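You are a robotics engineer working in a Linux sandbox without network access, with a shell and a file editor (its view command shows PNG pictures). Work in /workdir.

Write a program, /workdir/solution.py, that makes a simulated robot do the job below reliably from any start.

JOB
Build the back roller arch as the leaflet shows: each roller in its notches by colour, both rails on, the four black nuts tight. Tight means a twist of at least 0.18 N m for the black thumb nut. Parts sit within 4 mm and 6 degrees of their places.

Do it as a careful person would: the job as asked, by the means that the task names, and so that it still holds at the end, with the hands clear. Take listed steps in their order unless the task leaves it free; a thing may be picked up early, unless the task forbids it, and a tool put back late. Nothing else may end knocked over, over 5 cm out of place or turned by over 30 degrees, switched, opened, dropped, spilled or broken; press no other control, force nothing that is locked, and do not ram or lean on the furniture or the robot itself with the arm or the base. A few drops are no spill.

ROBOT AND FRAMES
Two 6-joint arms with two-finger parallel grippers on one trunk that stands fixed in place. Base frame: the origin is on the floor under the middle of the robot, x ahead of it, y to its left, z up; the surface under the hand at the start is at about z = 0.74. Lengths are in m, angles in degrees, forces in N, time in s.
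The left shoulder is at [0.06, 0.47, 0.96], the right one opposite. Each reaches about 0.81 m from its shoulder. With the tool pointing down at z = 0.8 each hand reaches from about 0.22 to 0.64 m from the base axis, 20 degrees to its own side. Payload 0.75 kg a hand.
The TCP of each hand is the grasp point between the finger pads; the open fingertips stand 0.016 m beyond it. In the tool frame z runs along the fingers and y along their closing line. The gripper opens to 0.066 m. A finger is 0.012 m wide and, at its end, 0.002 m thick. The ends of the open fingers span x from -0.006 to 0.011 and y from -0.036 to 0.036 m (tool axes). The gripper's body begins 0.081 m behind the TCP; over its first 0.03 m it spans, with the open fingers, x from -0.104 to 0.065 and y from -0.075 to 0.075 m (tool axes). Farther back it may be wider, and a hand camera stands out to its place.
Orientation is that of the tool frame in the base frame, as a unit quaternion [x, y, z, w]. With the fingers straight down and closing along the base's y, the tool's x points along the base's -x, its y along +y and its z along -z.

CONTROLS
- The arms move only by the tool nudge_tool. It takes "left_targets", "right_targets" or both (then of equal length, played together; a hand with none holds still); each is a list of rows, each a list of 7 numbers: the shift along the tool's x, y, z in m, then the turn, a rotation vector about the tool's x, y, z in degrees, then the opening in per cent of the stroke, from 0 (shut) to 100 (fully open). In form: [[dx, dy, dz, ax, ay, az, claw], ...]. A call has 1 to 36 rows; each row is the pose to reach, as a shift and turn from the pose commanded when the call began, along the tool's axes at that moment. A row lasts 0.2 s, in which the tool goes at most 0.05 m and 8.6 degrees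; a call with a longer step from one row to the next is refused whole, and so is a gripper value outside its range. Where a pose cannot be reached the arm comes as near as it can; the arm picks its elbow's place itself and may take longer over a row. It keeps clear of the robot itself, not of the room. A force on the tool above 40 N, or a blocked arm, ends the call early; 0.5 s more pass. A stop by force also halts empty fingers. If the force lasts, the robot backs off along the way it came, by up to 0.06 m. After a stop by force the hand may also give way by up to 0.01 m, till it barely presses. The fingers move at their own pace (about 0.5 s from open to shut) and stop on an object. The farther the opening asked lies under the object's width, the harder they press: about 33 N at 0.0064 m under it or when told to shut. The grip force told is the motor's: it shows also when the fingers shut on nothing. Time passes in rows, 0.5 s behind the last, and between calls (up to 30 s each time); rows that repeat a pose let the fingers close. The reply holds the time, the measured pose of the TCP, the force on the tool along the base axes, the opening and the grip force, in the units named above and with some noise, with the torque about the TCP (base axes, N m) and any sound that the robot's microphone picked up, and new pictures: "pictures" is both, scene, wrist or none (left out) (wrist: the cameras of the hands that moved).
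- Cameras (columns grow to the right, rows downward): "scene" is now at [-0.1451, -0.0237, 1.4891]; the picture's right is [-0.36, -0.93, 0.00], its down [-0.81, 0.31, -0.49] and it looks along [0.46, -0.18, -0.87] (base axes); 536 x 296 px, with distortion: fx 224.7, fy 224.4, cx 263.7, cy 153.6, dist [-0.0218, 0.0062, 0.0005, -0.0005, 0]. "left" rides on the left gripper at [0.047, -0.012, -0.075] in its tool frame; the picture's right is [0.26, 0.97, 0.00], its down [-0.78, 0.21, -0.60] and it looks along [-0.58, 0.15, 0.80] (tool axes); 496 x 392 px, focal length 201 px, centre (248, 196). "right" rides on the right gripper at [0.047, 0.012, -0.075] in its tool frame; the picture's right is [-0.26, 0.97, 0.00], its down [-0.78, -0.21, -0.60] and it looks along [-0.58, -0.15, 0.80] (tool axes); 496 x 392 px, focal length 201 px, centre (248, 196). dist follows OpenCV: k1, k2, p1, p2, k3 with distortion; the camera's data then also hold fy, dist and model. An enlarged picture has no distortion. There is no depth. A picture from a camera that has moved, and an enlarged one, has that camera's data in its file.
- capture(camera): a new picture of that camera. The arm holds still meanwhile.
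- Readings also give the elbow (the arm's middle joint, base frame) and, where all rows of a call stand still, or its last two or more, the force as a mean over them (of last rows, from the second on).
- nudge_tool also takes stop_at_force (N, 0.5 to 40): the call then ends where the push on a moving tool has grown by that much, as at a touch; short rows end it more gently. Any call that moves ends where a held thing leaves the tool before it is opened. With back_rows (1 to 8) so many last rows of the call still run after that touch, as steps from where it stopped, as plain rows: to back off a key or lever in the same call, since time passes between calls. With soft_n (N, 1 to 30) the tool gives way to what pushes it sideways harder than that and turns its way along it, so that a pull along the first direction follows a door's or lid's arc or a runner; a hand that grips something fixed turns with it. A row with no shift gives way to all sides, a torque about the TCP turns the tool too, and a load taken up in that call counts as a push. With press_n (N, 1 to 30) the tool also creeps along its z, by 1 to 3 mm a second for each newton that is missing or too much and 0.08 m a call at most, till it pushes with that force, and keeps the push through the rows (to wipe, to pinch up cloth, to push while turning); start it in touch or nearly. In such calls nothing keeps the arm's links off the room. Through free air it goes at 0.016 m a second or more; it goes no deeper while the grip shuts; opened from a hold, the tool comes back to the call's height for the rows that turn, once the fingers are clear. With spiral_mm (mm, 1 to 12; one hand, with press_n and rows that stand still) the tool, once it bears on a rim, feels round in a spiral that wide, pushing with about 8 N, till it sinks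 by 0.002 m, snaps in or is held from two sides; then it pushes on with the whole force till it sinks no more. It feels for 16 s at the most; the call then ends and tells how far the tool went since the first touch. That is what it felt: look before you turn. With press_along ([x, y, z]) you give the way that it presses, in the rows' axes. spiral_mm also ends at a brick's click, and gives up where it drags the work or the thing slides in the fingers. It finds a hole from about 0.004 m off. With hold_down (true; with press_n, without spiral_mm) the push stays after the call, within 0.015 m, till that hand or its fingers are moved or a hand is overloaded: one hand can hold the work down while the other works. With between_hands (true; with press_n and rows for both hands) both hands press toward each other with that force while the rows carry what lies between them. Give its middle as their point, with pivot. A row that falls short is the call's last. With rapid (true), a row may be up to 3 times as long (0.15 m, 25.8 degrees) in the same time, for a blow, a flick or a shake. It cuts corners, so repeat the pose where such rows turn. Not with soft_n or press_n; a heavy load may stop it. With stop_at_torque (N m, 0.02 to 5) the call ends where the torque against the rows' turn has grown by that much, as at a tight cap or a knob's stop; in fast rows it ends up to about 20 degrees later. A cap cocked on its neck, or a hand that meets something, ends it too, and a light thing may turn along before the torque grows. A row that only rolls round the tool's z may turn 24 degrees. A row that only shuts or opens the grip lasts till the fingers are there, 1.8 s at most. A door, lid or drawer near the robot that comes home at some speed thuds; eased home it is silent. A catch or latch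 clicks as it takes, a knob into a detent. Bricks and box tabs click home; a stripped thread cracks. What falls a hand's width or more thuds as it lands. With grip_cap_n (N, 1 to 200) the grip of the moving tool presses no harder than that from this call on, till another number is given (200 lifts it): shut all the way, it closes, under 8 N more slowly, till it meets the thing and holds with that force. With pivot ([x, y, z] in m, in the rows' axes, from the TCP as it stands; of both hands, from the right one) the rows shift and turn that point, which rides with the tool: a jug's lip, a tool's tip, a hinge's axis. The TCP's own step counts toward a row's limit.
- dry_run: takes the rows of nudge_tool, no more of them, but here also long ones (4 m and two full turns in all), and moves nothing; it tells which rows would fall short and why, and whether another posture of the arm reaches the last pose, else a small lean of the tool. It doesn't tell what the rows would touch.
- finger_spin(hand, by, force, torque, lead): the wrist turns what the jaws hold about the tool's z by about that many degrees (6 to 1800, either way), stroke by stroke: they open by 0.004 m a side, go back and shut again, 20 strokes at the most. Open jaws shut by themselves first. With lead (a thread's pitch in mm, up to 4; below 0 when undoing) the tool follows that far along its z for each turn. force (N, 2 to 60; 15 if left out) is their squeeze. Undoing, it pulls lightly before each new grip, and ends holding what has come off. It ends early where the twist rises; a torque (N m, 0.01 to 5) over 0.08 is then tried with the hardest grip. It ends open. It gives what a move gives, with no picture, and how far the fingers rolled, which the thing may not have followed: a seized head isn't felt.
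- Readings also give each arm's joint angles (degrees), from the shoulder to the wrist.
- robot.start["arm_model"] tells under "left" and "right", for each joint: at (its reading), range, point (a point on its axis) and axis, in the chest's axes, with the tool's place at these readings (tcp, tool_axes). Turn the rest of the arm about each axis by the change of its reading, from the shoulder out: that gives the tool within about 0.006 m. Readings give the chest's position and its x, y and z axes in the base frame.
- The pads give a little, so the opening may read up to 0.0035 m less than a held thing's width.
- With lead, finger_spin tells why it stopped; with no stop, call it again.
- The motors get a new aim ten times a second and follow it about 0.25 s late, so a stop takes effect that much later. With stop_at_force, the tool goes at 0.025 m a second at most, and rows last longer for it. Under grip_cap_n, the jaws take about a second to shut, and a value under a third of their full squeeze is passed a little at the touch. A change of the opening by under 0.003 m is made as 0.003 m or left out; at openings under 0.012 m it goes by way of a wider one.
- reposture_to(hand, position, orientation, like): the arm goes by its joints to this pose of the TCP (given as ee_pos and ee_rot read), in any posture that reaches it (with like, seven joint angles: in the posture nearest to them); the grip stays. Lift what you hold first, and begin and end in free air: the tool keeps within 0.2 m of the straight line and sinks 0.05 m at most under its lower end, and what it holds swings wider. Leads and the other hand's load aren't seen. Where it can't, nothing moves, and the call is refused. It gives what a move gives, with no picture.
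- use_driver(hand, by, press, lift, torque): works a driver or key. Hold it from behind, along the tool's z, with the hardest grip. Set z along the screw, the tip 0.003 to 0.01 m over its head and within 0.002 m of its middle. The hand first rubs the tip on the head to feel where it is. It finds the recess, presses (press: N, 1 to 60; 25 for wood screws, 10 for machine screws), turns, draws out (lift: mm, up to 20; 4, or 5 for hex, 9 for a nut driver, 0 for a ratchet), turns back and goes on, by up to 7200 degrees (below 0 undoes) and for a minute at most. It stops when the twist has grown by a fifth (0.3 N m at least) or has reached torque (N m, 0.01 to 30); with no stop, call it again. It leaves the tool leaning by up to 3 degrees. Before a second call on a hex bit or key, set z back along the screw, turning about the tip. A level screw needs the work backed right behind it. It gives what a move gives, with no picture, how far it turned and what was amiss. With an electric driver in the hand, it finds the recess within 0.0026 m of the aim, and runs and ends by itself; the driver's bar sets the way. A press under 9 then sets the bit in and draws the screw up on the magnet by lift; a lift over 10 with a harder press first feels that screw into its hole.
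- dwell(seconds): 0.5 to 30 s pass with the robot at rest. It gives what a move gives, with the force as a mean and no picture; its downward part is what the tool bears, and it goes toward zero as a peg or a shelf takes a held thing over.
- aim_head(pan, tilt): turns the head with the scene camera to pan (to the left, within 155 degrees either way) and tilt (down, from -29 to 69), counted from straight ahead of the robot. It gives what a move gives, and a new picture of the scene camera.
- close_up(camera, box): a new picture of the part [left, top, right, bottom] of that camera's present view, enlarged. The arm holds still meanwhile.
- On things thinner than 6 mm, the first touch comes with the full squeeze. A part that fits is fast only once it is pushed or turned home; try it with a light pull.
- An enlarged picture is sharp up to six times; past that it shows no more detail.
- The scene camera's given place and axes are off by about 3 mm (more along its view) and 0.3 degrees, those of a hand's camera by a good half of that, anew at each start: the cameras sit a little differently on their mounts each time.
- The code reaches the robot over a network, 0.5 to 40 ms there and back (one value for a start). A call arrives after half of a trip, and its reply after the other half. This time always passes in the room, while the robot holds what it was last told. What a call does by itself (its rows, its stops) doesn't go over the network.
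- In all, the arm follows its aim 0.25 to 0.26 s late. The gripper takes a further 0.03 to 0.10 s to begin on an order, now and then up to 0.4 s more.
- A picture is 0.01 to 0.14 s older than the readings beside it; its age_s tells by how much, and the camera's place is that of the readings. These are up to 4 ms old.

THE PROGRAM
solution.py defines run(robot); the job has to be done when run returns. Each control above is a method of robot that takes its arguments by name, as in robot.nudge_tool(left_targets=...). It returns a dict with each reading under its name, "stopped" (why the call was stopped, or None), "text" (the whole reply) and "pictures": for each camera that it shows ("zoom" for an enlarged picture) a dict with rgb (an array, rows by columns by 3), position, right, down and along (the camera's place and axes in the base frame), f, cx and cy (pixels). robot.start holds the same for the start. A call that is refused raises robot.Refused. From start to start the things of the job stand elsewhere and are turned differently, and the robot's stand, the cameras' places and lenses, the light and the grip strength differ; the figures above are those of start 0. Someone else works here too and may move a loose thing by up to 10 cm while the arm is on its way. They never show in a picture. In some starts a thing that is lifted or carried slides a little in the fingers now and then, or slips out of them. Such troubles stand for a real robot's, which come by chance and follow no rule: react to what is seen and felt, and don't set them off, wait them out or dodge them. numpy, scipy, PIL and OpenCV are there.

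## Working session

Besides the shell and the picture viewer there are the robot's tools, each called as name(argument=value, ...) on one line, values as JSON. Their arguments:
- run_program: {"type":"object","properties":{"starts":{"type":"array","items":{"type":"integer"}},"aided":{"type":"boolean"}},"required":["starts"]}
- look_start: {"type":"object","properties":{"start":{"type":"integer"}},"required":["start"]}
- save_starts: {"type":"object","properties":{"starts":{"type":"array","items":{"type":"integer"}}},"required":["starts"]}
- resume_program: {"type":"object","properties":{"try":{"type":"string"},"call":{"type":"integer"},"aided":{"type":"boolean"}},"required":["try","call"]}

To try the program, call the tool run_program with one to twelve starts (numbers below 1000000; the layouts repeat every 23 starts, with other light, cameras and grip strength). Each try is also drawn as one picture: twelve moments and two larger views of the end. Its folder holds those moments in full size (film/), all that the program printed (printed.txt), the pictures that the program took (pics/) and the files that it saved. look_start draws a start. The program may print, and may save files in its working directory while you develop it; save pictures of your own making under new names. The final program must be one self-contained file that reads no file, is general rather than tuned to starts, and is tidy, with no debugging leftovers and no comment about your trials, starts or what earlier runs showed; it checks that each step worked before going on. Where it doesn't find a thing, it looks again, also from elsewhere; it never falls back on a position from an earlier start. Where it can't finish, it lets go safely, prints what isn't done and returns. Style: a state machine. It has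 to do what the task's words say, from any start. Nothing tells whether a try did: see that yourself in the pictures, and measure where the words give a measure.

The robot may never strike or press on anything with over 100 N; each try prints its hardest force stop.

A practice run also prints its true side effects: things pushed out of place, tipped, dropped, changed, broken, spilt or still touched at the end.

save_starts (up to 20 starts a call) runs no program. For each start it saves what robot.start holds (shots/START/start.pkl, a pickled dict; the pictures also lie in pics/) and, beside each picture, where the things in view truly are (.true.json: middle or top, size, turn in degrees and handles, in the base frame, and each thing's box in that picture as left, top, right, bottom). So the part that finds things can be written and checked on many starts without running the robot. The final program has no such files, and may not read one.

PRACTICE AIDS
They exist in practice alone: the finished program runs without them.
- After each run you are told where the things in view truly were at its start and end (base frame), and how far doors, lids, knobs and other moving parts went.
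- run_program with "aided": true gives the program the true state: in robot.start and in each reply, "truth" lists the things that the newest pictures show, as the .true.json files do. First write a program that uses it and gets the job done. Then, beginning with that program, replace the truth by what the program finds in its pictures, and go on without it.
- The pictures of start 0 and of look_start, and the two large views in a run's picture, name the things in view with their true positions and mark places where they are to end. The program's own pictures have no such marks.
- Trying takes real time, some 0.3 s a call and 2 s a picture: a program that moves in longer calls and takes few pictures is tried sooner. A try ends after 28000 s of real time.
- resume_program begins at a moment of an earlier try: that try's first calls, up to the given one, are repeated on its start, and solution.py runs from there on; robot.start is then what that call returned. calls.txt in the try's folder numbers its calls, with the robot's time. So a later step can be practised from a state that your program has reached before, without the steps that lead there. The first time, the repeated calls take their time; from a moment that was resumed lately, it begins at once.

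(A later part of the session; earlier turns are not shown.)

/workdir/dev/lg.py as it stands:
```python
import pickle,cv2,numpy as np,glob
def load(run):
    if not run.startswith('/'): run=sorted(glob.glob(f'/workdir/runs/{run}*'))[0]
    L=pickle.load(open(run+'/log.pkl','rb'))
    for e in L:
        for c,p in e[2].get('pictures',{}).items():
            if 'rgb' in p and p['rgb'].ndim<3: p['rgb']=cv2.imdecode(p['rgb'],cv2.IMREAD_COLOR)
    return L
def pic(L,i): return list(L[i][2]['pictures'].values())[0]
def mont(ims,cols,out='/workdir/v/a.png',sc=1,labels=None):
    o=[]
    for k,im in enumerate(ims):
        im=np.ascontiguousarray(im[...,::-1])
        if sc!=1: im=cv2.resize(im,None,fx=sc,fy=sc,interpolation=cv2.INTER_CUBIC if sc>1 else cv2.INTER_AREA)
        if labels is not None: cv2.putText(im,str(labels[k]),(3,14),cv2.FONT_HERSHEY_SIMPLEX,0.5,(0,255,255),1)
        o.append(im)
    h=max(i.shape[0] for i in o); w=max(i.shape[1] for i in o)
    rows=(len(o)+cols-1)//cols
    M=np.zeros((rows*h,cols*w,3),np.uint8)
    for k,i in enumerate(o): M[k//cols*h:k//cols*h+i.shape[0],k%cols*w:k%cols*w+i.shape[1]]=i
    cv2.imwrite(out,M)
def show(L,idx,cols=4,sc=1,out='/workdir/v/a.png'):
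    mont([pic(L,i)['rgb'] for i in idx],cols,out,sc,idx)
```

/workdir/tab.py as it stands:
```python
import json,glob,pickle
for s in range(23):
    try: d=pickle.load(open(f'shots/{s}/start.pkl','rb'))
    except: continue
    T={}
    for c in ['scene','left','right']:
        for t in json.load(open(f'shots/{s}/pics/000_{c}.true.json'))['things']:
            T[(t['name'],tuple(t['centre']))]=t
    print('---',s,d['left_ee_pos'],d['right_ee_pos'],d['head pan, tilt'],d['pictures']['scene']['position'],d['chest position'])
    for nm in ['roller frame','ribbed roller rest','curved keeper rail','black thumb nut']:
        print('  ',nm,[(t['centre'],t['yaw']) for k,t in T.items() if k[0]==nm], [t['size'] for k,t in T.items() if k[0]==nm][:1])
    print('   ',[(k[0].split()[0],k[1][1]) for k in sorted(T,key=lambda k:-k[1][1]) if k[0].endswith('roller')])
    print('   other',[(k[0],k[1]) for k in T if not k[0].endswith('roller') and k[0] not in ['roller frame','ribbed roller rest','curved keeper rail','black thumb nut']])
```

```bash
cd /workdir/dev && sed -i 's/T\[:62\]/T[:115]/' an3.py && python3 an3.py 007_start0 | cut -c1-12,54-100,140-200
```

```text
repos   4.5 0] [  0.07  -0.03  -1.30  -0.00   0.18   0.07] .05] [ -5.60  -3.40  -6.60]
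dwell   5.5 1] [  0.04  -0.22  -1.07   0.01   0.15   0.06] .04] [ -5.10  -3.00  -6.80]
dwell   7.0 1] [  0.04  -0.22  -1.04   0.01   0.20   0.06] .01] [ -4.90  -2.90  -6.70]
dwell  10.5 1] [  0.04  -0.26  -0.96  -0.01   0.22   0.06] .01] [ -4.50  -2.60  -6.70]
dwell  21.0 1] [  0.04  -0.37  -0.81  -0.01   0.26   0.06] .00] [ -3.70  -2.20  -7.00]
nudge  21.7 7] [  0.05  -0.60  -0.96  -0.03   0.56   0.14] .01] [ -3.90  -2.30  -9.70]
nudge  22.5 7] [  0.05  -0.84  -0.90  -0.01   0.39   0.14] .02] [ -4.40  -2.70 -11.50]
nudge  23.3 4] [  0.03  -1.08  -0.62  -0.01   0.17   0.03] .03] [ -4.10  -2.30 -12.20]
nudge  24.0 4] [  0.04  -1.30  -0.65  -0.00   0.20   0.03] .01] [ -4.40  -2.50 -14.20]
nudge  24.7 4] [  0.04  -1.50  -0.62  -0.03   0.25   0.03] .01] [ -4.30  -2.40 -15.80]
nudge  25.4 4] [  0.04  -1.72  -0.69  -0.03   0.29   0.03] .01] [ -4.80  -2.60 -18.00]
dwell  27.9 4] [  0.04  -1.66  -0.59  -0.01   0.23   0.03] .03] [ -4.30  -2.50 -17.10]
nudge  28.6 4] [  0.04  -1.42  -0.38  -0.02  -0.05   0.03] .03] [ -3.90  -2.30 -14.00]
nudge  29.3 4] [  0.02  -1.20  -0.20  -0.03  -0.04   0.03] .01] [ -2.80  -1.40 -11.30]
nudge  30.0 4] [  0.02  -0.97  -0.21  -0.01   0.04   0.02] .00] [ -2.30  -1.30  -9.30]
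nudge  30.7 4] [  0.03  -0.75  -0.08   0.00  -0.07   0.03] .02] [ -1.60  -1.10  -6.90]
nudge  31.4 4] [  0.03  -0.50  -0.36  -0.01  -0.01   0.03] .00] [ -2.50  -1.50  -6.00]
nudge  32.2 4] [  0.03  -0.28  -0.67  -0.00   0.25   0.03] .01] [ -2.90  -1.70  -5.60]
dwell  34.7 4] [  0.03  -0.29  -0.74   0.01   0.27   0.02] .04] [ -3.10  -1.80  -6.10]
nudge  35.4 4] [  0.04  -0.15  -0.55  -0.02   0.06   0.03] .02] [ -2.60  -1.60  -4.00]
nudge  36.1 3] [  0.07  -0.04  -0.39  -0.04  -0.02   0.04] .02] [ -1.90  -1.30  -2.20]
nudge  36.8 3] [  0.01   0.02  -0.52   0.06   0.04  -0.06] .00] [ -2.30  -1.70  -2.40]
nudge  37.5 0] [  0.08  -0.10  -0.35  -0.02  -0.10  -0.03] .03] [ -2.10  -1.60  -2.40]
nudge  38.2 2] [  0.02  -0.13  -0.31   0.01  -0.02  -0.05] .02] [ -1.80  -1.20  -2.50]
nudge  38.9 0] [  0.07  -0.33  -0.18   0.00  -0.12  -0.04] .01] [ -1.70  -1.40  -3.80]
dwell  41.4 1] [  0.06  -0.34  -0.27  -0.00  -0.00  -0.04] .01] [ -1.80  -1.40  -4.30]
nudge  42.1 2] [  0.01  -0.63  -0.41   0.04   0.22  -0.06] .00] [ -2.40  -1.60  -7.40]
nudge  42.9 2] [  0.02  -0.91  -0.59   0.05   0.23  -0.06] .02] [ -3.80  -2.40 -10.70]
nudge  43.6 5] [  0.02  -1.15  -0.69   0.04   0.17   0.02] .03] [ -4.80  -2.90 -13.20]
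nudge  44.3 5] [  0.01  -1.39  -0.62   0.04   0.15   0.02] .02] [ -5.00  -2.90 -14.90]
nudge  45.0 5] [  0.01  -1.64  -0.81   0.04   0.30   0.02] .00] [ -5.80  -3.30 -17.90]
nudge  45.7 5] [ -0.01  -1.87  -0.98   0.02   0.36   0.01] .02] [ -7.00  -3.60 -20.60]
dwell  48.2 3] [  0.05  -1.79  -0.88  -0.03   0.25   0.03] .03] [ -6.70  -3.50 -19.50]
nudge  48.9 0] [ -0.10  -1.29  -0.98  -0.02   0.31  -0.09] .02] [ -6.60  -2.20 -15.70]
nudge  49.6 1] [ -0.22  -0.78  -1.15   0.03   0.35  -0.14] .01] [ -6.70  -1.30 -12.30]
nudge  50.3 0] [ -0.10  -0.29  -1.10  -0.03   0.33   0.01] .02] [ -5.40  -1.40  -7.80]
nudge  51.0 1] [ -0.14  -0.02  -1.32  -0.04   0.44  -0.04] .00] [ -5.80  -1.10  -6.50]
nudge  51.8 8] [ -0.28  -0.05  -1.11   0.04   0.31  -0.12] .08] [ -5.40  -0.10  -6.00]
nudge  52.5 0] [ -0.14  -0.17  -0.90   0.02   0.09  -0.04] .01] [ -4.90  -1.10  -5.80]
dwell  55.0 8] [ -0.10  -0.18  -0.84   0.04   0.09   0.04] .05] [ -4.40  -1.40  -5.70]
nudge  55.7 9] [  0.05  -0.73  -0.25   0.01  -0.19   0.19] .00] [ -2.70  -1.90  -7.70]
nudge  56.4 8] [  0.19  -1.22   0.01   0.02  -0.15   0.23] .01] [ -1.70  -2.80 -10.50]
nudge  57.1 8] [  0.26  -1.73   0.27  -0.01  -0.27   0.19] .01] [ -1.50  -3.10 -13.60]
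nudge  57.8 0] [  0.16  -2.13   0.13   0.01  -0.21   0.15] .02] [ -2.90  -3.00 -17.90]
nudge  58.5 9] [  0.29  -1.99  -0.09   0.00  -0.15   0.20] .03] [ -3.20  -4.30 -17.40]
nudge  59.2 7] [  0.18  -1.82  -0.33   0.03  -0.05   0.14] .01] [ -4.10  -4.00 -17.10]
dwell  61.7 0] [  0.17  -1.79  -0.34   0.04  -0.08   0.16] .00] [ -4.30  -4.00 -16.80]
nudge  62.5 2] [  0.19  -1.87  -0.32   0.01   0.01   0.11] .01] [ -4.10  -3.90 -17.40]
nudge  63.2 3] [  0.23  -1.95  -0.25   0.07   0.10   0.15] .03] [ -3.30  -4.00 -17.80]
nudge  63.9 3] [  0.17  -2.20   0.12   0.07  -0.11   0.11] .02] [ -2.70  -3.20 -17.80]
nudge  64.6 3] [  0.25  -2.22   0.11   0.07  -0.05   0.18] .02] [ -2.20  -3.70 -18.10]
nudge  65.3 4] [  0.07  -2.02  -0.02   0.04  -0.13   0.03] .02] [ -3.60  -2.50 -16.80]
nudge  66.0 4] [  0.05  -1.97  -0.13   0.11  -0.00  -0.00] .01] [ -3.60  -2.90 -16.90]
dwell  68.5 2] [  0.02  -1.85  -0.27   0.10   0.10   0.02] .00] [ -4.00  -2.60 -16.40]
nudge  69.2 2] [ -0.16  -1.39  -0.84   0.09   0.46  -0.15] .03] [ -5.70  -1.80 -15.40]
nudge  69.9 9] [ -0.15  -0.86  -1.00   0.03   0.57  -0.08] .02] [ -5.30  -1.20 -12.00]
nudge  70.6 9] [ -0.20  -0.37  -1.06   0.10   0.51  -0.15] .01] [ -5.00  -1.00  -8.20]
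nudge  71.3 2] [ -0.15  -0.25  -0.98   0.06   0.36  -0.14] .01] [ -4.80  -1.10  -6.60]
nudge  72.1 8] [ -0.20  -0.34  -0.93   0.04   0.43  -0.16] .01] [ -4.70  -0.40  -7.20]
nudge  72.9 2] [ -0.19  -0.40  -0.92   0.05   0.44  -0.15] .01] [ -4.50  -0.80  -7.70]
dwell  75.4 2] [ -0.18  -0.45  -0.67   0.06   0.34  -0.15] .03] [ -3.50  -0.40  -7.10]
nudge  76.1 3] [  0.12  -0.23  -1.00   0.12   0.45   0.05] .00] [ -3.20  -3.30  -6.80]
nudge  76.8 1] [  0.20  -0.27  -0.97   0.07   0.43   0.18] .00] [ -3.10  -3.60  -7.00]
nudge  77.5 9] [  0.25  -0.21  -0.94   0.07   0.27   0.20] .02] [ -3.10  -4.10  -6.40]
nudge  78.2 2] [  0.27  -0.28  -0.86   0.08   0.25   0.28] .01] [ -2.80  -4.30  -6.50]
nudge  78.9 1] [  0.21  -0.06  -1.14   0.07   0.33   0.20] .02] [ -3.60  -4.10  -6.30]
nudge  79.6 3] [  0.25  -0.23  -0.95   0.08   0.31   0.18] .01] [ -2.80  -4.30  -6.60]
dwell  82.1 3] [  0.24  -0.27  -0.78   0.07   0.23   0.18] .02] [ -2.30  -3.80  -6.30]
nudge  82.9 0] [ -0.07  -0.55  -0.40   0.08   0.11  -0.10] .03] [ -2.60  -0.90  -6.90]
nudge  83.6 9] [ -0.16  -0.80  -0.07   0.04  -0.12  -0.09] .01] [ -2.60   0.20  -7.30]
nudge  84.3 2] [ -0.24  -1.08   0.15   0.12  -0.25  -0.12] .01] [ -2.50   0.50  -8.70]
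nudge  85.0 2] [ -0.16  -1.34  -0.06   0.05  -0.16  -0.13] .04] [ -3.70  -0.30 -11.80]
nudge  85.7 3] [ -0.07  -1.52  -0.42   0.14  -0.04  -0.05] .04] [ -4.70  -2.30 -15.10]
nudge  86.4 2] [ -0.19  -1.81  -0.14   0.07  -0.19  -0.16] .00] [ -5.10  -0.90 -16.00]
dwell  88.9 2] [ -0.19  -1.72  -0.26   0.09  -0.08  -0.16] .01] [ -5.10  -1.10 -15.90]
nudge  89.6 9] [ -0.17  -1.87  -0.35   0.07   0.02  -0.06] .01] [ -5.50  -1.30 -17.60]
nudge  90.3 0] [ -0.15  -1.98  -0.16   0.04  -0.06  -0.06] .03] [ -5.00  -0.90 -17.50]
nudge  91.0 5] [ -0.13  -1.92  -0.21   0.12  -0.01  -0.03] .03] [ -4.60  -1.60 -17.30]
nudge  91.8 8] [ -0.04  -1.94  -0.26   0.09   0.07  -0.02] .01] [ -4.50  -2.00 -17.60]
nudge  92.5 8] [ -0.17  -1.96  -0.07   0.07  -0.09  -0.14] .01] [ -4.50  -0.80 -16.80]
nudge  93.2 7] [ -0.14  -1.99  -0.11   0.06  -0.04  -0.07] .01] [ -4.50  -0.90 -17.30]
dwell  95.7 7] [ -0.13  -1.88  -0.21   0.07  -0.02  -0.07] .00] [ -4.60  -1.10 -16.90]
nudge  96.4 7] [  0.19  -1.64  -0.61   0.07   0.15   0.25] .00] [ -4.60  -4.10 -16.80]
nudge  97.1 0] [  0.22  -1.44  -0.96   0.07   0.31   0.20] .04] [ -5.60  -4.90 -16.60]
nudge  97.8 8] [  0.20  -1.15  -1.13   0.08   0.41   0.10] .04] [ -5.60  -4.70 -15.10]
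nudge  98.5 9] [  0.24  -0.94  -0.95   0.06   0.38   0.23] .02] [ -4.30  -4.40 -12.50]
nudge  99.2 9] [  0.23  -0.64  -1.02   0.06   0.35   0.24] .02] [ -4.20  -4.30 -10.30]
nudge 100.0 8] [  0.14  -0.46  -1.07   0.08   0.28   0.15] .03] [ -4.70  -4.00  -8.90]
dwell 102.5 8] [  0.13  -0.46  -1.01   0.08   0.23   0.15] .01] [ -4.50  -3.80  -8.60]
nudge 103.6 8] [ -0.00  -0.24  -0.81   0.20   0.02   0.10] .00] [ -3.97  -2.83  -6.08]
nudge 104.7 3] [  0.31  -0.62  -0.29  -0.08  -0.36   0.41] .03] [ -2.30  -3.90  -6.67]
nudge 105.8 2] [  0.22  -1.02   0.20  -0.09  -0.43   0.05] .02] [ -1.13  -2.32  -7.83]
nudge 106.9 2] [  0.04  -1.40  -0.03   0.04   0.31   0.29] .03] [ -1.23  -1.12 -12.23]
nudge 108.0 0] [ -0.13  -1.97  -0.00   0.25  -0.42  -0.18] .02] [ -4.87  -1.99 -15.80]
nudge 109.1 3] [ -0.21  -0.16  -0.82  -0.04   0.14  -0.14] .04] [ -4.71  -0.41  -5.19]
nudge 110.2 9] [ -0.21  -1.99  -0.08  -0.22  -0.06  -0.17] .03] [ -5.12   0.34 -16.47]
nudge 111.3 8] [ -0.11  -1.93  -0.13  -0.18  -0.09   0.16] .02] [ -4.83  -0.59 -16.27]
nudge 112.5 9] [ -0.06  -0.94  -1.03   0.04   0.38  -0.16] .02] [ -5.84  -2.30 -12.51]
nudge 113.6 8] [  0.13  -1.55  -0.74  -0.05   0.08   0.06] .03] [ -5.84  -3.53 -15.93]
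nudge 114.7 8] [  0.01  -1.05  -0.35   0.38  -0.29   0.09] .02] [ -3.96  -3.24 -10.02]
nudge 115.8 8] [  0.32  -0.28  -0.59   0.18  -0.30   0.11] .03] [ -3.25  -5.01  -4.95]
nudge 116.9 4] [  0.31  -0.94   0.10  -0.17  -0.36   0.05] .03] [ -1.54  -2.69  -7.10]
nudge 118.0 8] [  0.11  -2.10   0.21   0.05  -0.45  -0.36] .05] [ -3.61  -2.83 -15.98]
nudge 119.1 8] [  0.17  -0.39  -0.75   0.02  -0.05   0.09] .10] [ -4.09  -3.59  -6.65]
nudge 120.2 6] [ -0.13  -0.29  -0.83   0.32   0.18  -0.23] .01] [ -4.28  -1.91  -6.37]
nudge 121.3 7] [  0.12  -0.30   0.06  -0.19  -0.27   0.30] .00] [ -0.85  -0.92  -2.35]
nudge 122.5 5] [  0.30  -1.14  -0.43  -0.48   0.09   0.00] .01] [ -3.66  -2.84 -11.46]
nudge 123.6 6] [ -0.16  -0.51  -0.56   0.04  -0.07   0.10] .01] [ -4.55  -0.91  -6.90]
nudge 124.7 8] [  0.10  -0.53   0.02  -0.37  -0.21   0.54] .00] [ -1.71  -0.54  -4.41]
nudge 125.8 7] [ -0.16  -0.16  -0.91   0.10   0.16  -0.10] .01] [ -4.92  -1.11  -5.45]
nudge 126.9 7] [  0.21  -1.09   0.16   0.02  -0.51   0.17] .00] [ -2.45  -3.27  -8.44]
nudge 128.0 8] [  0.15  -1.59   0.14   0.19  -0.35  -0.17] .02] [ -3.30  -3.57 -12.71]
nudge 129.1 0] [ -0.12  -1.09  -0.15  -0.28  -0.22  -0.01] .01] [ -4.99  -0.07  -9.82]
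nudge 130.2 9] [ -0.24  -0.40  -0.60  -0.01  -0.16  -0.23] .04] [ -5.52  -0.24  -6.26]
repos 131.7 2] [  0.11  -1.40  -0.10   0.27  -0.01   0.32] .03] [ -2.30  -2.80  -8.80]
```

```bash
cd /workdir && python3 tab.py; python3 - <<'E'
import json,glob
print(open(glob.glob('shots/3/*scene*.true.json')[0] if glob.glob('shots/3/*scene*.true.json') else glob.glob('shots/3/pics/*scene*.true.json')[0]).read()[:1500])
E
```

```text
--- 0 [0.3472, 0.0595, 0.9646] [0.394, -0.2288, 1.0144] [-21.0, 60.3] [-0.1451 -0.0237  1.4891] [-0.0001, -0.0001, 0.96]
   roller frame [([0.52, -0.115, 0.771], -90.0)] [[0.36, 0.128, 0.062]]
   ribbed roller rest [([0.366, -0.127, 0.745], -91.0)] [[0.344, 0.1, 0.01]]
   curved keeper rail [([0.519, 0.103, 0.765], 0.0), ([0.52, -0.376, 0.765], 0.0)] [[0.36, 0.016, 0.051]]
   black thumb nut [([0.35, 0.156, 0.747], 55.0), ([0.471, 0.152, 0.747], -51.0), ([0.334, -0.442, 0.747], -178.0), ([0.44, -0.33, 0.747], 2.0)] [[0.026, 0.026, 0.014]]
    [('black', 0.013), ('teal', -0.043), ('beige', -0.099), ('beige', -0.155), ('black', -0.211), ('teal', -0.267)]
   other [('green plug', (0.405, -0.518, 0.747)), ('yellow plug', (0.37, -0.518, 0.747))]
--- 1 [0.3481, 0.0492, 1.0107] [0.4224, -0.2571, 0.9956] [3.1, 52.4] [-0.1323  0.004   1.4989] [0.0002, -0.0001, 0.9599]
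   roller frame [([0.574, -0.106, 0.771], -89.0)] [[0.36, 0.128, 0.062]]
   ribbed roller rest [([0.364, -0.097, 0.745], -90.0)] [[0.344, 0.1, 0.01]]
   curved keeper rail [([0.513, 0.114, 0.765], 3.0), ([0.494, -0.358, 0.765], -13.0)] [[0.36, 0.016, 0.051]]
   black thumb nut [([0.484, 0.171, 0.747], 135.0), ([0.628, 0.167, 0.747], 179.0), ([0.433, -0.444, 0.747], 111.0), ([0.63, -0.45, 0.747], 137.0)] [[0.026, 0.026, 0.014]]
    [('black', 0.043), ('teal', -0.013), ('beige', -0.069), ('beige', -0.125), ('black', -0.181), ('teal', -0.237)]
   other [('green plug', (0.405, -0.518, 0.747)), ('orange plug', (0.44, -0.518, 0.747))]
--- 2 [0.3489, 0.0448, 0.9643] [0.3489, -0.2297, 1.0289] [5.0, 45.0] [-0.126  0.007  1.509] [-0.0, 0.0, 0.9601]
   roller frame [([0.609, -0.108, 0.771], -95.0)] [[0.36, 0.128, 0.062]]
   ribbed roller rest [([0.413, -0.129, 0.745], -86.0)] [[0.344, 0.1, 0.01]]
   curved keeper rail [([0.555, 0.1, 0.765], 0.0), ([0.535, -0.328, 0.765], 0.0)] [[0.36, 0.016, 0.051]]
   black thumb nut [([0.401, 0.152, 0.747], 58.0), ([0.683, 0.145, 0.747], 172.0), ([0.432, -0.376, 0.747], 68.0), ([0.49, -0.427, 0.747], -152.0)] [[0.026, 0.026, 0.014]]
    [('black', 0.011), ('teal', -0.045), ('beige', -0.101), ('beige', -0.157), ('black', -0.213), ('teal', -0.269)]
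   other [('blue plug', (0.385, -0.518, 0.747)), ('yellow plug', (0.42, -0.518, 0.747))]
--- 3 [0.2627, 0.1217, 1.0686] [0.3278, -0.1298, 1.022] [13.0, 54.7] [-0.1365  0.0163  1.496 ] [-0.0001, -0.0002, 0.9598]
   roller frame [([0.555, -0.006, 0.771], -88.0)] [[0.36, 0.128, 0.062]]
   ribbed roller rest [([0.397, 0.002, 0.745], -91.0)] [[0.344, 0.1, 0.01]]
   curved keeper rail [([0.514, 0.205, 0.765], -1.0), ([0.483, -0.218, 0.765], 0.0)] [[0.36, 0.016, 0.051]]
   black thumb nut [([0.496, 0.257, 0.747], 113.0), ([0.608, 0.25, 0.747], 99.0), ([0.464, -0.295, 0.747], -173.0), ([0.649, -0.263, 0.747], 144.0)] [[0.026, 0.026, 0.014]]
    [('black', 0.142), ('teal', 0.086), ('beige', 0.03), ('beige', -0.026), ('black', -0.082), ('teal', -0.138)]
   other [('blue plug', (0.335, -0.418, 0.747)), ('yellow plug', (0.37, -0.418, 0.747))]
--- 4 [0.2779, 0.0791, 1.0737] [0.4151, -0.2687, 0.9878] [-18.4, 44.8] [-0.1296 -0.0258  1.5094] [0.0, -0.0001, 0.9601]
   roller frame [([0.589, -0.122, 0.771], -87.0)] [[0.36, 0.128, 0.062]]
   ribbed roller rest [([0.368, -0.116, 0.745], -89.0)] [[0.344, 0.1, 0.01]]
   curved keeper rail [([0.491, 0.093, 0.765], 2.0), ([0.51, -0.353, 0.765], 2.0)] [[0.36, 0.016, 0.051]]
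   black thumb nut [([0.366, 0.148, 0.747], -49.0), ([0.655, 0.145, 0.747], 37.0), ([0.515, -0.431, 0.747], -41.0), ([0.611, -0.431, 0.747], -140.0)] [[0.026, 0.026, 0.014]]
    [('black', 0.024), ('teal', -0.032), ('beige', -0.088), ('beige', -0.144), ('black', -0.2), ('teal', -0.256)]
   other [('green plug', (0.405, -0.518, 0.747)), ('orange plug', (0.44, -0.518, 0.747))]
--- 5 [0.3461, 0.2339, 1.0178] [0.334, -0.1123, 1.0343] [-10.8, 55.9] [-0.1371 -0.0134  1.4945] [-0.0001, 0.0001, 0.9599]
   roller frame [([0.599, 0.038, 0.771], -100.0)] [[0.36, 0.128, 0.062]]
   ribbed roller rest [([0.404, 0.047, 0.745], -95.0)] [[0.344, 0.1, 0.01]]
   curved keeper rail [([0.496, 0.256, 0.765], 0.0), ([0.523, -0.19, 0.765], 0.0)] [[0.36, 0.016, 0.051]]
   black thumb nut [([0.357, 0.301, 0.747], 148.0), ([0.617, 0.311, 0.747], 122.0), ([0.582, -0.231, 0.747], -50.0)] [[0.026, 0.026, 0.014]]
    [('black', 0.187), ('teal', 0.131), ('beige', 0.075), ('beige', 0.019), ('black', -0.036), ('teal', -0.092)]
   other [('blue plug', (0.335, -0.368, 0.747)), ('yellow plug', (0.37, -0.368, 0.747)), ('green plug', (0.405, -0.368, 0.747))]
--- 6 [0.3251, 0.1379, 1.0358] [0.3678, -0.1962, 1.0148] [-11.4, 53.0] [-0.1343 -0.0147  1.4982] [0.0001, -0.0001, 0.9599]
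   roller frame [([0.568, -0.009, 0.771], -93.0)] [[0.36, 0.128, 0.062]]
   ribbed roller rest [([0.39, -0.012, 0.745], -88.0)] [[0.344, 0.1, 0.01]]
   curved keeper rail [([0.505, 0.2, 0.765], 0.0), ([0.522, -0.265, 0.765], -6.0)] [[0.36, 0.016, 0.051]]
   black thumb nut [([0.399, 0.241, 0.747], 17.0), ([0.589, 0.246, 0.747], -9.0), ([0.381, -0.343, 0.747], 27.0), ([0.497, -0.34, 0.747], 64.0)] [[0.026, 0.026, 0.014]]
    [('black', 0.128), ('teal', 0.072), ('beige', 0.016), ('beige', -0.04), ('black', -0.096), ('teal', -0.152)]
   other [('yellow plug', (0.37, -0.418, 0.747)), ('green plug', (0.405, -0.418, 0.747))]
--- 7 [0.3282, 0.1293, 0.9965] [0.2997, -0.1864, 1.0895] [-12.7, 51.4] [-0.1332 -0.0167  1.5003] [-0.0, -0.0001, 0.9598]
   roller frame [([0.58, -0.073, 0.771], -97.0)] [[0.36, 0.128, 0.062]]
   ribbed roller rest [([0.391, -0.065, 0.745], -91.0)] [[0.344, 0.1, 0.01]]
   curved keeper rail [([0.523, 0.147, 0.765], 1.0), ([0.494, -0.301, 0.765], 2.0)] [[0.36, 0.016, 0.051]]
   black thumb nut [([0.443, 0.206, 0.747], -162.0), ([0.662, 0.205, 0.747], -149.0), ([0.473, -0.362, 0.747], 100.0), ([0.743, -0.295, 0.747], -178.0)] [[0.026, 0.026, 0.014]]
    [('black', 0.075), ('teal', 0.019), ('beige', -0.037), ('beige', -0.093), ('black', -0.149), ('teal', -0.205)]
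   other [('blue plug', (0.335, -0.468, 0.747)), ('yellow plug', (0.37, -0.468, 0.747))]
--- 8 [0.3451, 0.071, 1.0132] [0.3795, -0.3115, 1.0182] [-17.2, 52.4] [-0.1357 -0.022   1.4989] [-0.0001, 0.0, 0.9597]
   roller frame [([0.563, -0.124, 0.771], -82.0)] [[0.36, 0.128, 0.062]]
   ribbed roller rest [([0.358, -0.1, 0.745], -89.0)] [[0.344, 0.1, 0.01]]
   curved keeper rail [([0.51, 0.102, 0.765], 0.0), ([0.488, -0.334, 0.765], 0.0)] [[0.36, 0.016, 0.051]]
   black thumb nut [([0.409, 0.166, 0.747], -96.0), ([0.47, 0.142, 0.747], 3.0), ([0.495, -0.423, 0.747], 83.0), ([0.653, -0.412, 0.747], 175.0)] [[0.026, 0.026, 0.014]]
    [('black', 0.04), ('teal', -0.016), ('beige', -0.072), ('beige', -0.128), ('black', -0.184), ('teal', -0.24)]
   other [('yellow plug', (0.37, -0.518, 0.747)), ('green plug', (0.405, -0.518, 0.747))]
--- 9 [0.3435, 0.0773, 0.9652] [0.3302, -0.2563, 1.0669] [-6.2, 48.0] [-0.1286 -0.0086  1.5049] [-0.0, -0.0001, 0.96]
   roller frame [([0.617, -0.132, 0.771], -90.0)] [[0.36, 0.128, 0.062]]
   ribbed roller rest [([0.436, -0.102, 0.745], -87.0)] [[0.344, 0.1, 0.01]]
   curved keeper rail [([0.561, 0.112, 0.765], 1.0), ([0.549, -0.341, 0.765], 1.0)] [[0.36, 0.016, 0.051]]
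   black thumb nut [([0.488, 0.16, 0.747], -107.0), ([0.562, 0.164, 0.747], 110.0), ([0.481, -0.395, 0.747], 151.0), ([0.651, -0.398, 0.747], 140.0)] [[0.026, 0.026, 0.014]]
    [('black', 0.037), ('teal', -0.018), ('beige', -0.074), ('beige', -0.13), ('black', -0.186), ('teal', -0.242)]
   other [('blue plug', (0.385, -0.518, 0.747)), ('yellow plug', (0.42, -0.518, 0.747))]
--- 10 [0.3295, 0.1265, 1.008] [0.3736, -0.185, 1.0069] [11.2, 57.9] [-0.1392  0.0133  1.4921] [0.0001, -0.0001, 0.9602]
   roller frame [([0.543, -0.01, 0.771], -91.0)] [[0.36, 0.128, 0.062]]
   ribbed roller rest [([0.384, -0.019, 0.745], -92.0)] [[0.344, 0.1, 0.01]]
   curved keeper rail [([0.498, 0.21, 0.765], 0.0), ([0.559, -0.218, 0.765], -1.0)] [[0.36, 0.016, 0.051]]
   black thumb nut [([0.328, 0.257, 0.747], -9.0), ([0.62, 0.279, 0.747], -81.0), ([0.399, -0.287, 0.747], -129.0), ([0.521, -0.284, 0.747], 157.0)] [[0.026, 0.026, 0.014]]
    [('black', 0.121), ('teal', 0.065), ('beige', 0.009), ('beige', -0.046), ('black', -0.102), ('teal', -0.158)]
   other [('yellow plug', (0.37, -0.418, 0.747)), ('green plug', (0.405, -0.418, 0.747))]
--- 11 [0.3419, 0.0848, 1.0178] [0.4216, -0.3017, 1.058] [-32.6, 44.3] [-0.1381 -0.0441  1.51  ] [-0.0001, -0.0, 0.9599]
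   roller frame [([0.559, -0.125, 0.771], -95.0)] [[0.36, 0.128, 0.062]]
   ribbed roller rest [([0.358, -0.13, 0.745], -88.0)] [[0.344, 0.1, 0.01]]
   curved keeper rail [([0.484, 0.104, 0.765], -1.0), ([0.498, -0.343, 0.765], -1.0)] [[0.36, 0.016, 0.051]]
   black thumb nut [([0.463, 0.149, 0.747], -151.0), ([0.682, 0.149, 0.747], 41.0), ([0.379, -0.411, 0.747], 95.0), ([0.582, -0.42, 0.747], 62.0)] [[0.026, 0.026, 0.014]]
    [('black', 0.01), ('teal', -0.046), ('beige', -0.102), ('beige', -0.158), ('black', -0.214), ('teal', -0.27)]
   other [('green plug', (0.405, -0.518, 0.747)), ('orange plug', (0.44, -0.518, 0.747))]
--- 12 [0.3498, 0.0409, 1.0209] [0.2955, -0.1934, 1.0885] [-23.6, 48.3] [-0.135  -0.0314  1.5044] [-0.0, -0.0002, 0.96]
   roller frame [([0.55, -0.128, 0.771], -92.0)] [[0.36, 0.128, 0.062]]
   ribbed roller rest [([0.378, -0.111, 0.745], -83.0)] [[0.344, 0.1, 0.01]]
   curved keeper rail [([0.492, 0.098, 0.765], 2.0), ([0.495, -0.348, 0.765], 3.0)] [[0.36, 0.016, 0.051]]
   black thumb nut [([0.443, 0.154, 0.747], -37.0), ([0.566, 0.172, 0.747], -97.0), ([0.402, -0.407, 0.747], 119.0), ([0.538, -0.424, 0.747], 69.0)] [[0.026, 0.026, 0.014]]
    [('black', 0.028), ('teal', -0.028), ('beige', -0.084), ('beige', -0.139), ('black', -0.195), ('teal', -0.25)]
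   other []
--- 13 [0.3325, 0.1176, 0.9902] [0.269, -0.1044, 1.0648] [3.4, 44.1] [-0.1251  0.0048  1.5104] [-0.0001, 0.0002, 0.9601]
   roller frame [([0.576, -0.021, 0.771], -80.0)] [[0.36, 0.128, 0.062]]
   ribbed roller rest [([0.378, -0.037, 0.745], -93.0)] [[0.344, 0.1, 0.01]]
   curved keeper rail [([0.536, 0.219, 0.765], 0.0), ([0.488, -0.242, 0.765], -1.0)] [[0.36, 0.016, 0.051]]
   black thumb nut [([0.412, 0.262, 0.747], 166.0), ([0.544, 0.264, 0.747], -119.0), ([0.559, -0.339, 0.747], -26.0), ([0.4, -0.301, 0.747], 161.0)] [[0.026, 0.026, 0.014]]
    [('black', 0.102), ('teal', 0.047), ('beige', -0.009), ('beige', -0.065), ('black', -0.121), ('teal', -0.177)]
   other []
--- 14 [0.3328, 0.1171, 1.0469] [0.3108, -0.168, 1.0604] [2.8, 58.6] [-0.1388  0.0033  1.4912] [-0.0001, 0.0, 0.9601]
   roller frame [([0.589, -0.019, 0.771], 98.0)] [[0.36, 0.128, 0.062]]
   ribbed roller rest [([0.385, -0.013, 0.745], -95.0)] [[0.344, 0.1, 0.01]]
   curved keeper rail [([0.488, 0.196, 0.765], 0.0), ([0.505, -0.24, 0.765], 0.0)] [[0.36, 0.016, 0.051]]
   black thumb nut [([0.351, 0.241, 0.747], 62.0), ([0.711, 0.199, 0.747], -49.0), ([0.515, -0.289, 0.747], -179.0), ([0.563, -0.306, 0.747], -115.0)] [[0.026, 0.026, 0.014]]
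    [('black', 0.126), ('teal', 0.07), ('beige', 0.015), ('beige', -0.041), ('black', -0.097), ('teal', -0.153)]
   other [('blue plug', (0.335, -0.418, 0.747)), ('yellow plug', (0.37, -0.418, 0.747))]
--- 15 [0.3341, 0.1146, 0.9971] [0.368, -0.1958, 0.9928] [3.0, 58.1] [-0.1382  0.0036  1.4919] [-0.0001, -0.0001, 0.96]
   roller frame [([0.578, -0.033, 0.771], -86.0)] [[0.36, 0.128, 0.062]]
   ribbed roller rest [([0.393, -0.024, 0.745], -89.0)] [[0.344, 0.1, 0.01]]
   curved keeper rail [([0.513, 0.198, 0.765], 1.0), ([0.512, -0.261, 0.765], 1.0)] [[0.36, 0.016, 0.051]]
   black thumb nut [([0.47, 0.261, 0.747], 178.0), ([0.568, 0.267, 0.747], 98.0), ([0.383, -0.314, 0.747], 38.0), ([0.593, -0.347, 0.747], 80.0)] [[0.026, 0.026, 0.014]]
    [('black', 0.116), ('teal', 0.06), ('beige', 0.004), ('beige', -0.052), ('black', -0.108), ('teal', -0.164)]
   other [('yellow plug', (0.37, -0.418, 0.747)), ('blue plug', (0.335, -0.418, 0.747))]
--- 16 [0.2611, 0.1242, 1.0743] [0.3192, -0.1504, 1.0212] [5.6, 50.9] [-0.1312  0.0074  1.5009] [-0.0, -0.0001, 0.9601]
   roller frame [([0.586, -0.023, 0.771], -88.0)] [[0.36, 0.128, 0.062]]
   ribbed roller rest [([0.38, -0.009, 0.745], -95.0)] [[0.344, 0.1, 0.01]]
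   curved keeper rail [([0.487, 0.209, 0.765], -4.0), ([0.505, -0.24, 0.765], 0.0)] [[0.36, 0.016, 0.051]]
   black thumb nut [([0.384, 0.269, 0.747], -142.0), ([0.599, 0.275, 0.747], 90.0), ([0.439, -0.283, 0.747], -4.0), ([0.553, -0.28, 0.747], 21.0)] [[0.026, 0.026, 0.014]]
    [('black', 0.131), ('teal', 0.075), ('beige', 0.019), ('beige', -0.037), ('black', -0.092), ('teal', -0.148)]
   other [('blue plug', (0.335, -0.418, 0.747)), ('yellow plug', (0.37, -0.418, 0.747))]
--- 17 [0.3087, 0.172, 1.0626] [0.3407, -0.0883, 1.0247] [20.4, 57.8] [-0.1421  0.024   1.4922] [-0.0001, -0.0001, 0.9599]
   roller frame [([0.609, 0.081, 0.771], -86.0)] [[0.36, 0.128, 0.062]]
   ribbed roller rest [([0.436, 0.097, 0.745], -93.0)] [[0.344, 0.1, 0.01]]
   curved keeper rail [([0.556, 0.319, 0.765], -1.0), ([0.607, -0.148, 0.765], -4.0)] [[0.36, 0.016, 0.051]]
   black thumb nut [([0.606, 0.37, 0.747], 24.0), ([0.679, 0.362, 0.747], -88.0), ([0.447, -0.206, 0.747], 62.0), ([0.725, -0.235, 0.747], -85.0)] [[0.026, 0.026, 0.014]]
    [('black', 0.236), ('teal', 0.18), ('beige', 0.124), ('beige', 0.069), ('black', 0.013), ('teal', -0.043)]
   other [('blue plug', (0.385, -0.318, 0.747)), ('yellow plug', (0.42, -0.318, 0.747))]
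--- 18 [0.3657, 0.2012, 0.9877] [0.2782, -0.0763, 1.0638] [-7.5, 49.9] [-0.1306 -0.0101  1.5022] [-0.0001, -0.0001, 0.9597]
   roller frame [([0.585, 0.036, 0.771], 83.0)] [[0.36, 0.128, 0.062]]
   ribbed roller rest [([0.392, 0.038, 0.745], -98.0)] [[0.344, 0.1, 0.01]]
   curved keeper rail [([0.505, 0.25, 0.765], 0.0), ([0.516, -0.189, 0.765], -2.0)] [[0.36, 0.016, 0.051]]
   black thumb nut [([0.436, 0.313, 0.747], -108.0), ([0.518, 0.306, 0.747], -49.0), ([0.45, -0.267, 0.747], -18.0), ([0.514, -0.275, 0.747], 156.0)] [[0.026, 0.026, 0.014]]
    [('black', 0.177), ('teal', 0.122), ('beige', 0.066), ('beige', 0.011), ('black', -0.045), ('teal', -0.1)]
   other [('blue plug', (0.335, -0.368, 0.747)), ('yellow plug', (0.37, -0.368, 0.747))]
--- 19 [0.2606, 0.1258, 1.0843] [0.2716, -0.0978, 1.0598] [8.6, 47.1] [-0.1283  0.0118  1.5061] [-0.0003, 0.0, 0.96]
   roller frame [([0.568, -0.026, 0.771], -90.0)] [[0.36, 0.128, 0.062]]
   ribbed roller rest [([0.417, 0.0, 0.745], -92.0)] [[0.344, 0.1, 0.01]]
   curved keeper rail [([0.582, 0.209, 0.765], 2.0), ([0.555, -0.24, 0.765], 0.0)] [[0.36, 0.016, 0.051]]
   black thumb nut [([0.496, 0.261, 0.747], 157.0), ([0.673, 0.133, 0.747], 119.0), ([0.421, -0.303, 0.747], -104.0), ([0.692, -0.323, 0.747], -143.0)] [[0.026, 0.026, 0.014]]
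    [('black', 0.14), ('teal', 0.084), ('beige', 0.028), ('beige', -0.028), ('black', -0.084), ('teal', -0.14)]
   other []
--- 20 [0.3082, 0.1729, 1.0667] [0.3424, -0.0806, 1.0026] [20.3, 52.8] [-0.1373  0.0258  1.4984] [0.0, -0.0001, 0.9599]
   roller frame [([0.635, 0.076, 0.771], -107.0)] [[0.36, 0.128, 0.062]]
   ribbed roller rest [([0.413, 0.08, 0.745], -91.0)] [[0.344, 0.1, 0.01]]
   curved keeper rail [([0.555, 0.308, 0.765], 2.0), ([0.534, -0.165, 0.765], 2.0)] [[0.36, 0.016, 0.051]]
   black thumb nut [([0.452, 0.377, 0.747], 7.0), ([0.755, 0.354, 0.747], 169.0), ([0.419, -0.227, 0.747], 116.0), ([0.697, -0.223, 0.747], -166.0)] [[0.026, 0.026, 0.014]]
    [('black', 0.22), ('teal', 0.164), ('beige', 0.108), ('beige', 0.052), ('black', -0.004), ('teal', -0.06)]
   other [('blue plug', (0.385, -0.318, 0.747)), ('yellow plug', (0.42, -0.318, 0.747))]
--- 21 [0.2793, 0.0741, 1.0501] [0.427, -0.3077, 0.9924] [-14.6, 52.3] [-0.1347 -0.0189  1.4991] [-0.0001, -0.0001, 0.9599]
   roller frame [([0.543, -0.124, 0.771], 86.0)] [[0.36, 0.128, 0.062]]
   ribbed roller rest [([0.368, -0.102, 0.745], -86.0)] [[0.344, 0.1, 0.01]]
   curved keeper rail [([0.455, 0.1, 0.765], 0.0), ([0.433, -0.336, 0.765], 1.0)] [[0.36, 0.016, 0.051]]
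   black thumb nut [([0.316, 0.151, 0.747], -8.0), ([0.622, 0.148, 0.747], 29.0), ([0.402, -0.379, 0.747], 83.0), ([0.507, -0.441, 0.747], -118.0)] [[0.026, 0.026, 0.014]]
    [('black', 0.037), ('teal', -0.019), ('beige', -0.074), ('beige', -0.13), ('black', -0.186), ('teal', -0.242)]
   other [('red plug', (0.425, -0.518, 0.747)), ('orange plug', (0.39, -0.518, 0.747))]
--- 22 [0.3496, 0.037, 0.9649] [0.3879, -0.2821, 1.0358] [-22.9, 54.6] [-0.1403 -0.0282  1.4961] [-0.0001, 0.0001, 0.96]
   roller frame [([0.557, -0.127, 0.771], -100.0)] [[0.36, 0.128, 0.062]]
   ribbed roller rest [([0.371, -0.096, 0.745], -90.0)] [[0.344, 0.1, 0.01]]
   curved keeper rail [([0.505, 0.1, 0.765], 0.0), ([0.499, -0.356, 0.765], -2.0)] [[0.36, 0.016, 0.051]]
   black thumb nut [([0.404, 0.158, 0.747], 133.0), ([0.613, 0.158, 0.747], -73.0), ([0.438, -0.416, 0.747], 51.0), ([0.552, -0.437, 0.747], 91.0)] [[0.026, 0.026, 0.014]]
    [('black', 0.044), ('teal', -0.012), ('beige', -0.068), ('beige', -0.124), ('black', -0.18), ('teal', -0.236)]
   other [('green plug', (0.405, -0.518, 0.747)), ('yellow plug', (0.37, -0.518, 0.747))]
{"time_s": 0.0, "things": [{"name": "roller frame", "centre": [0.555, -0.006, 0.771], "size": [0.36, 0.128, 0.062], "yaw": -88.0, "tilt": 0, "foot_top_z": [0.74, 0.802], "box": [260, 113, 338, 147]}, {"name": "beige roller", "centre": [0.397, 0.03, 0.768], "size": [0.044, 0.124, 0.043], "yaw": -91.0, "tilt": 0, "foot_top_z": [0.746, 0.789], "box": [281, 141, 294, 164]}, {"name": "teal roller", "centre": [0.394, -0.138, 0.768], "size": [0.044, 0.124, 0.043], "yaw": -91.0, "tilt": 0, "foot_top_z": [0.746, 0.789], "box": [321, 148, 332, 172]}, {"name": "black roller", "centre": [0.399, 0.142, 0.768], "size": [0.044, 0.124, 0.043], "yaw": -91.0, "tilt": 0, "foot_top_z":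 [0.746, 0.789], "box": [256, 136, 269, 159]}, {"name": "black roller", "centre": [0.395, -0.082, 0.768], "size": [0.044, 0.124, 0.043], "yaw": -91.0, "tilt": 0, "foot_top_z": [0.746, 0.789], "box": [307, 146, 319, 170]}, {"name": "teal roller", "centre": [0.398, 0.086, 0.768], "size": [0.044, 0.124, 0.043], "yaw": -91.0, "tilt": 0, "foot_top_z": [0.746, 0.789], "box": [269, 139, 281, 161]}, {"name": "beige roller", "centre": [0.396, -0.026, 0.768], "size": [0.044, 0.124, 0.043], "yaw": -91.0, "tilt": 0, "foot_top_z": [0.746, 0.789], "box": [295, 143, 306, 167]}, {"name": "curved keeper rail", "centre": [0.514, 0.205, 0.765], "size": [0.36, 0.016, 0.051], "yaw": -1.0, "tilt": 0, "foot_top_z": [0.74, 0.791], "box": [242, 107, 265, 160]}, {"name": "curved keeper rail", "centre": [0.483, -0.218, 0.765], "size": [0.36,
```

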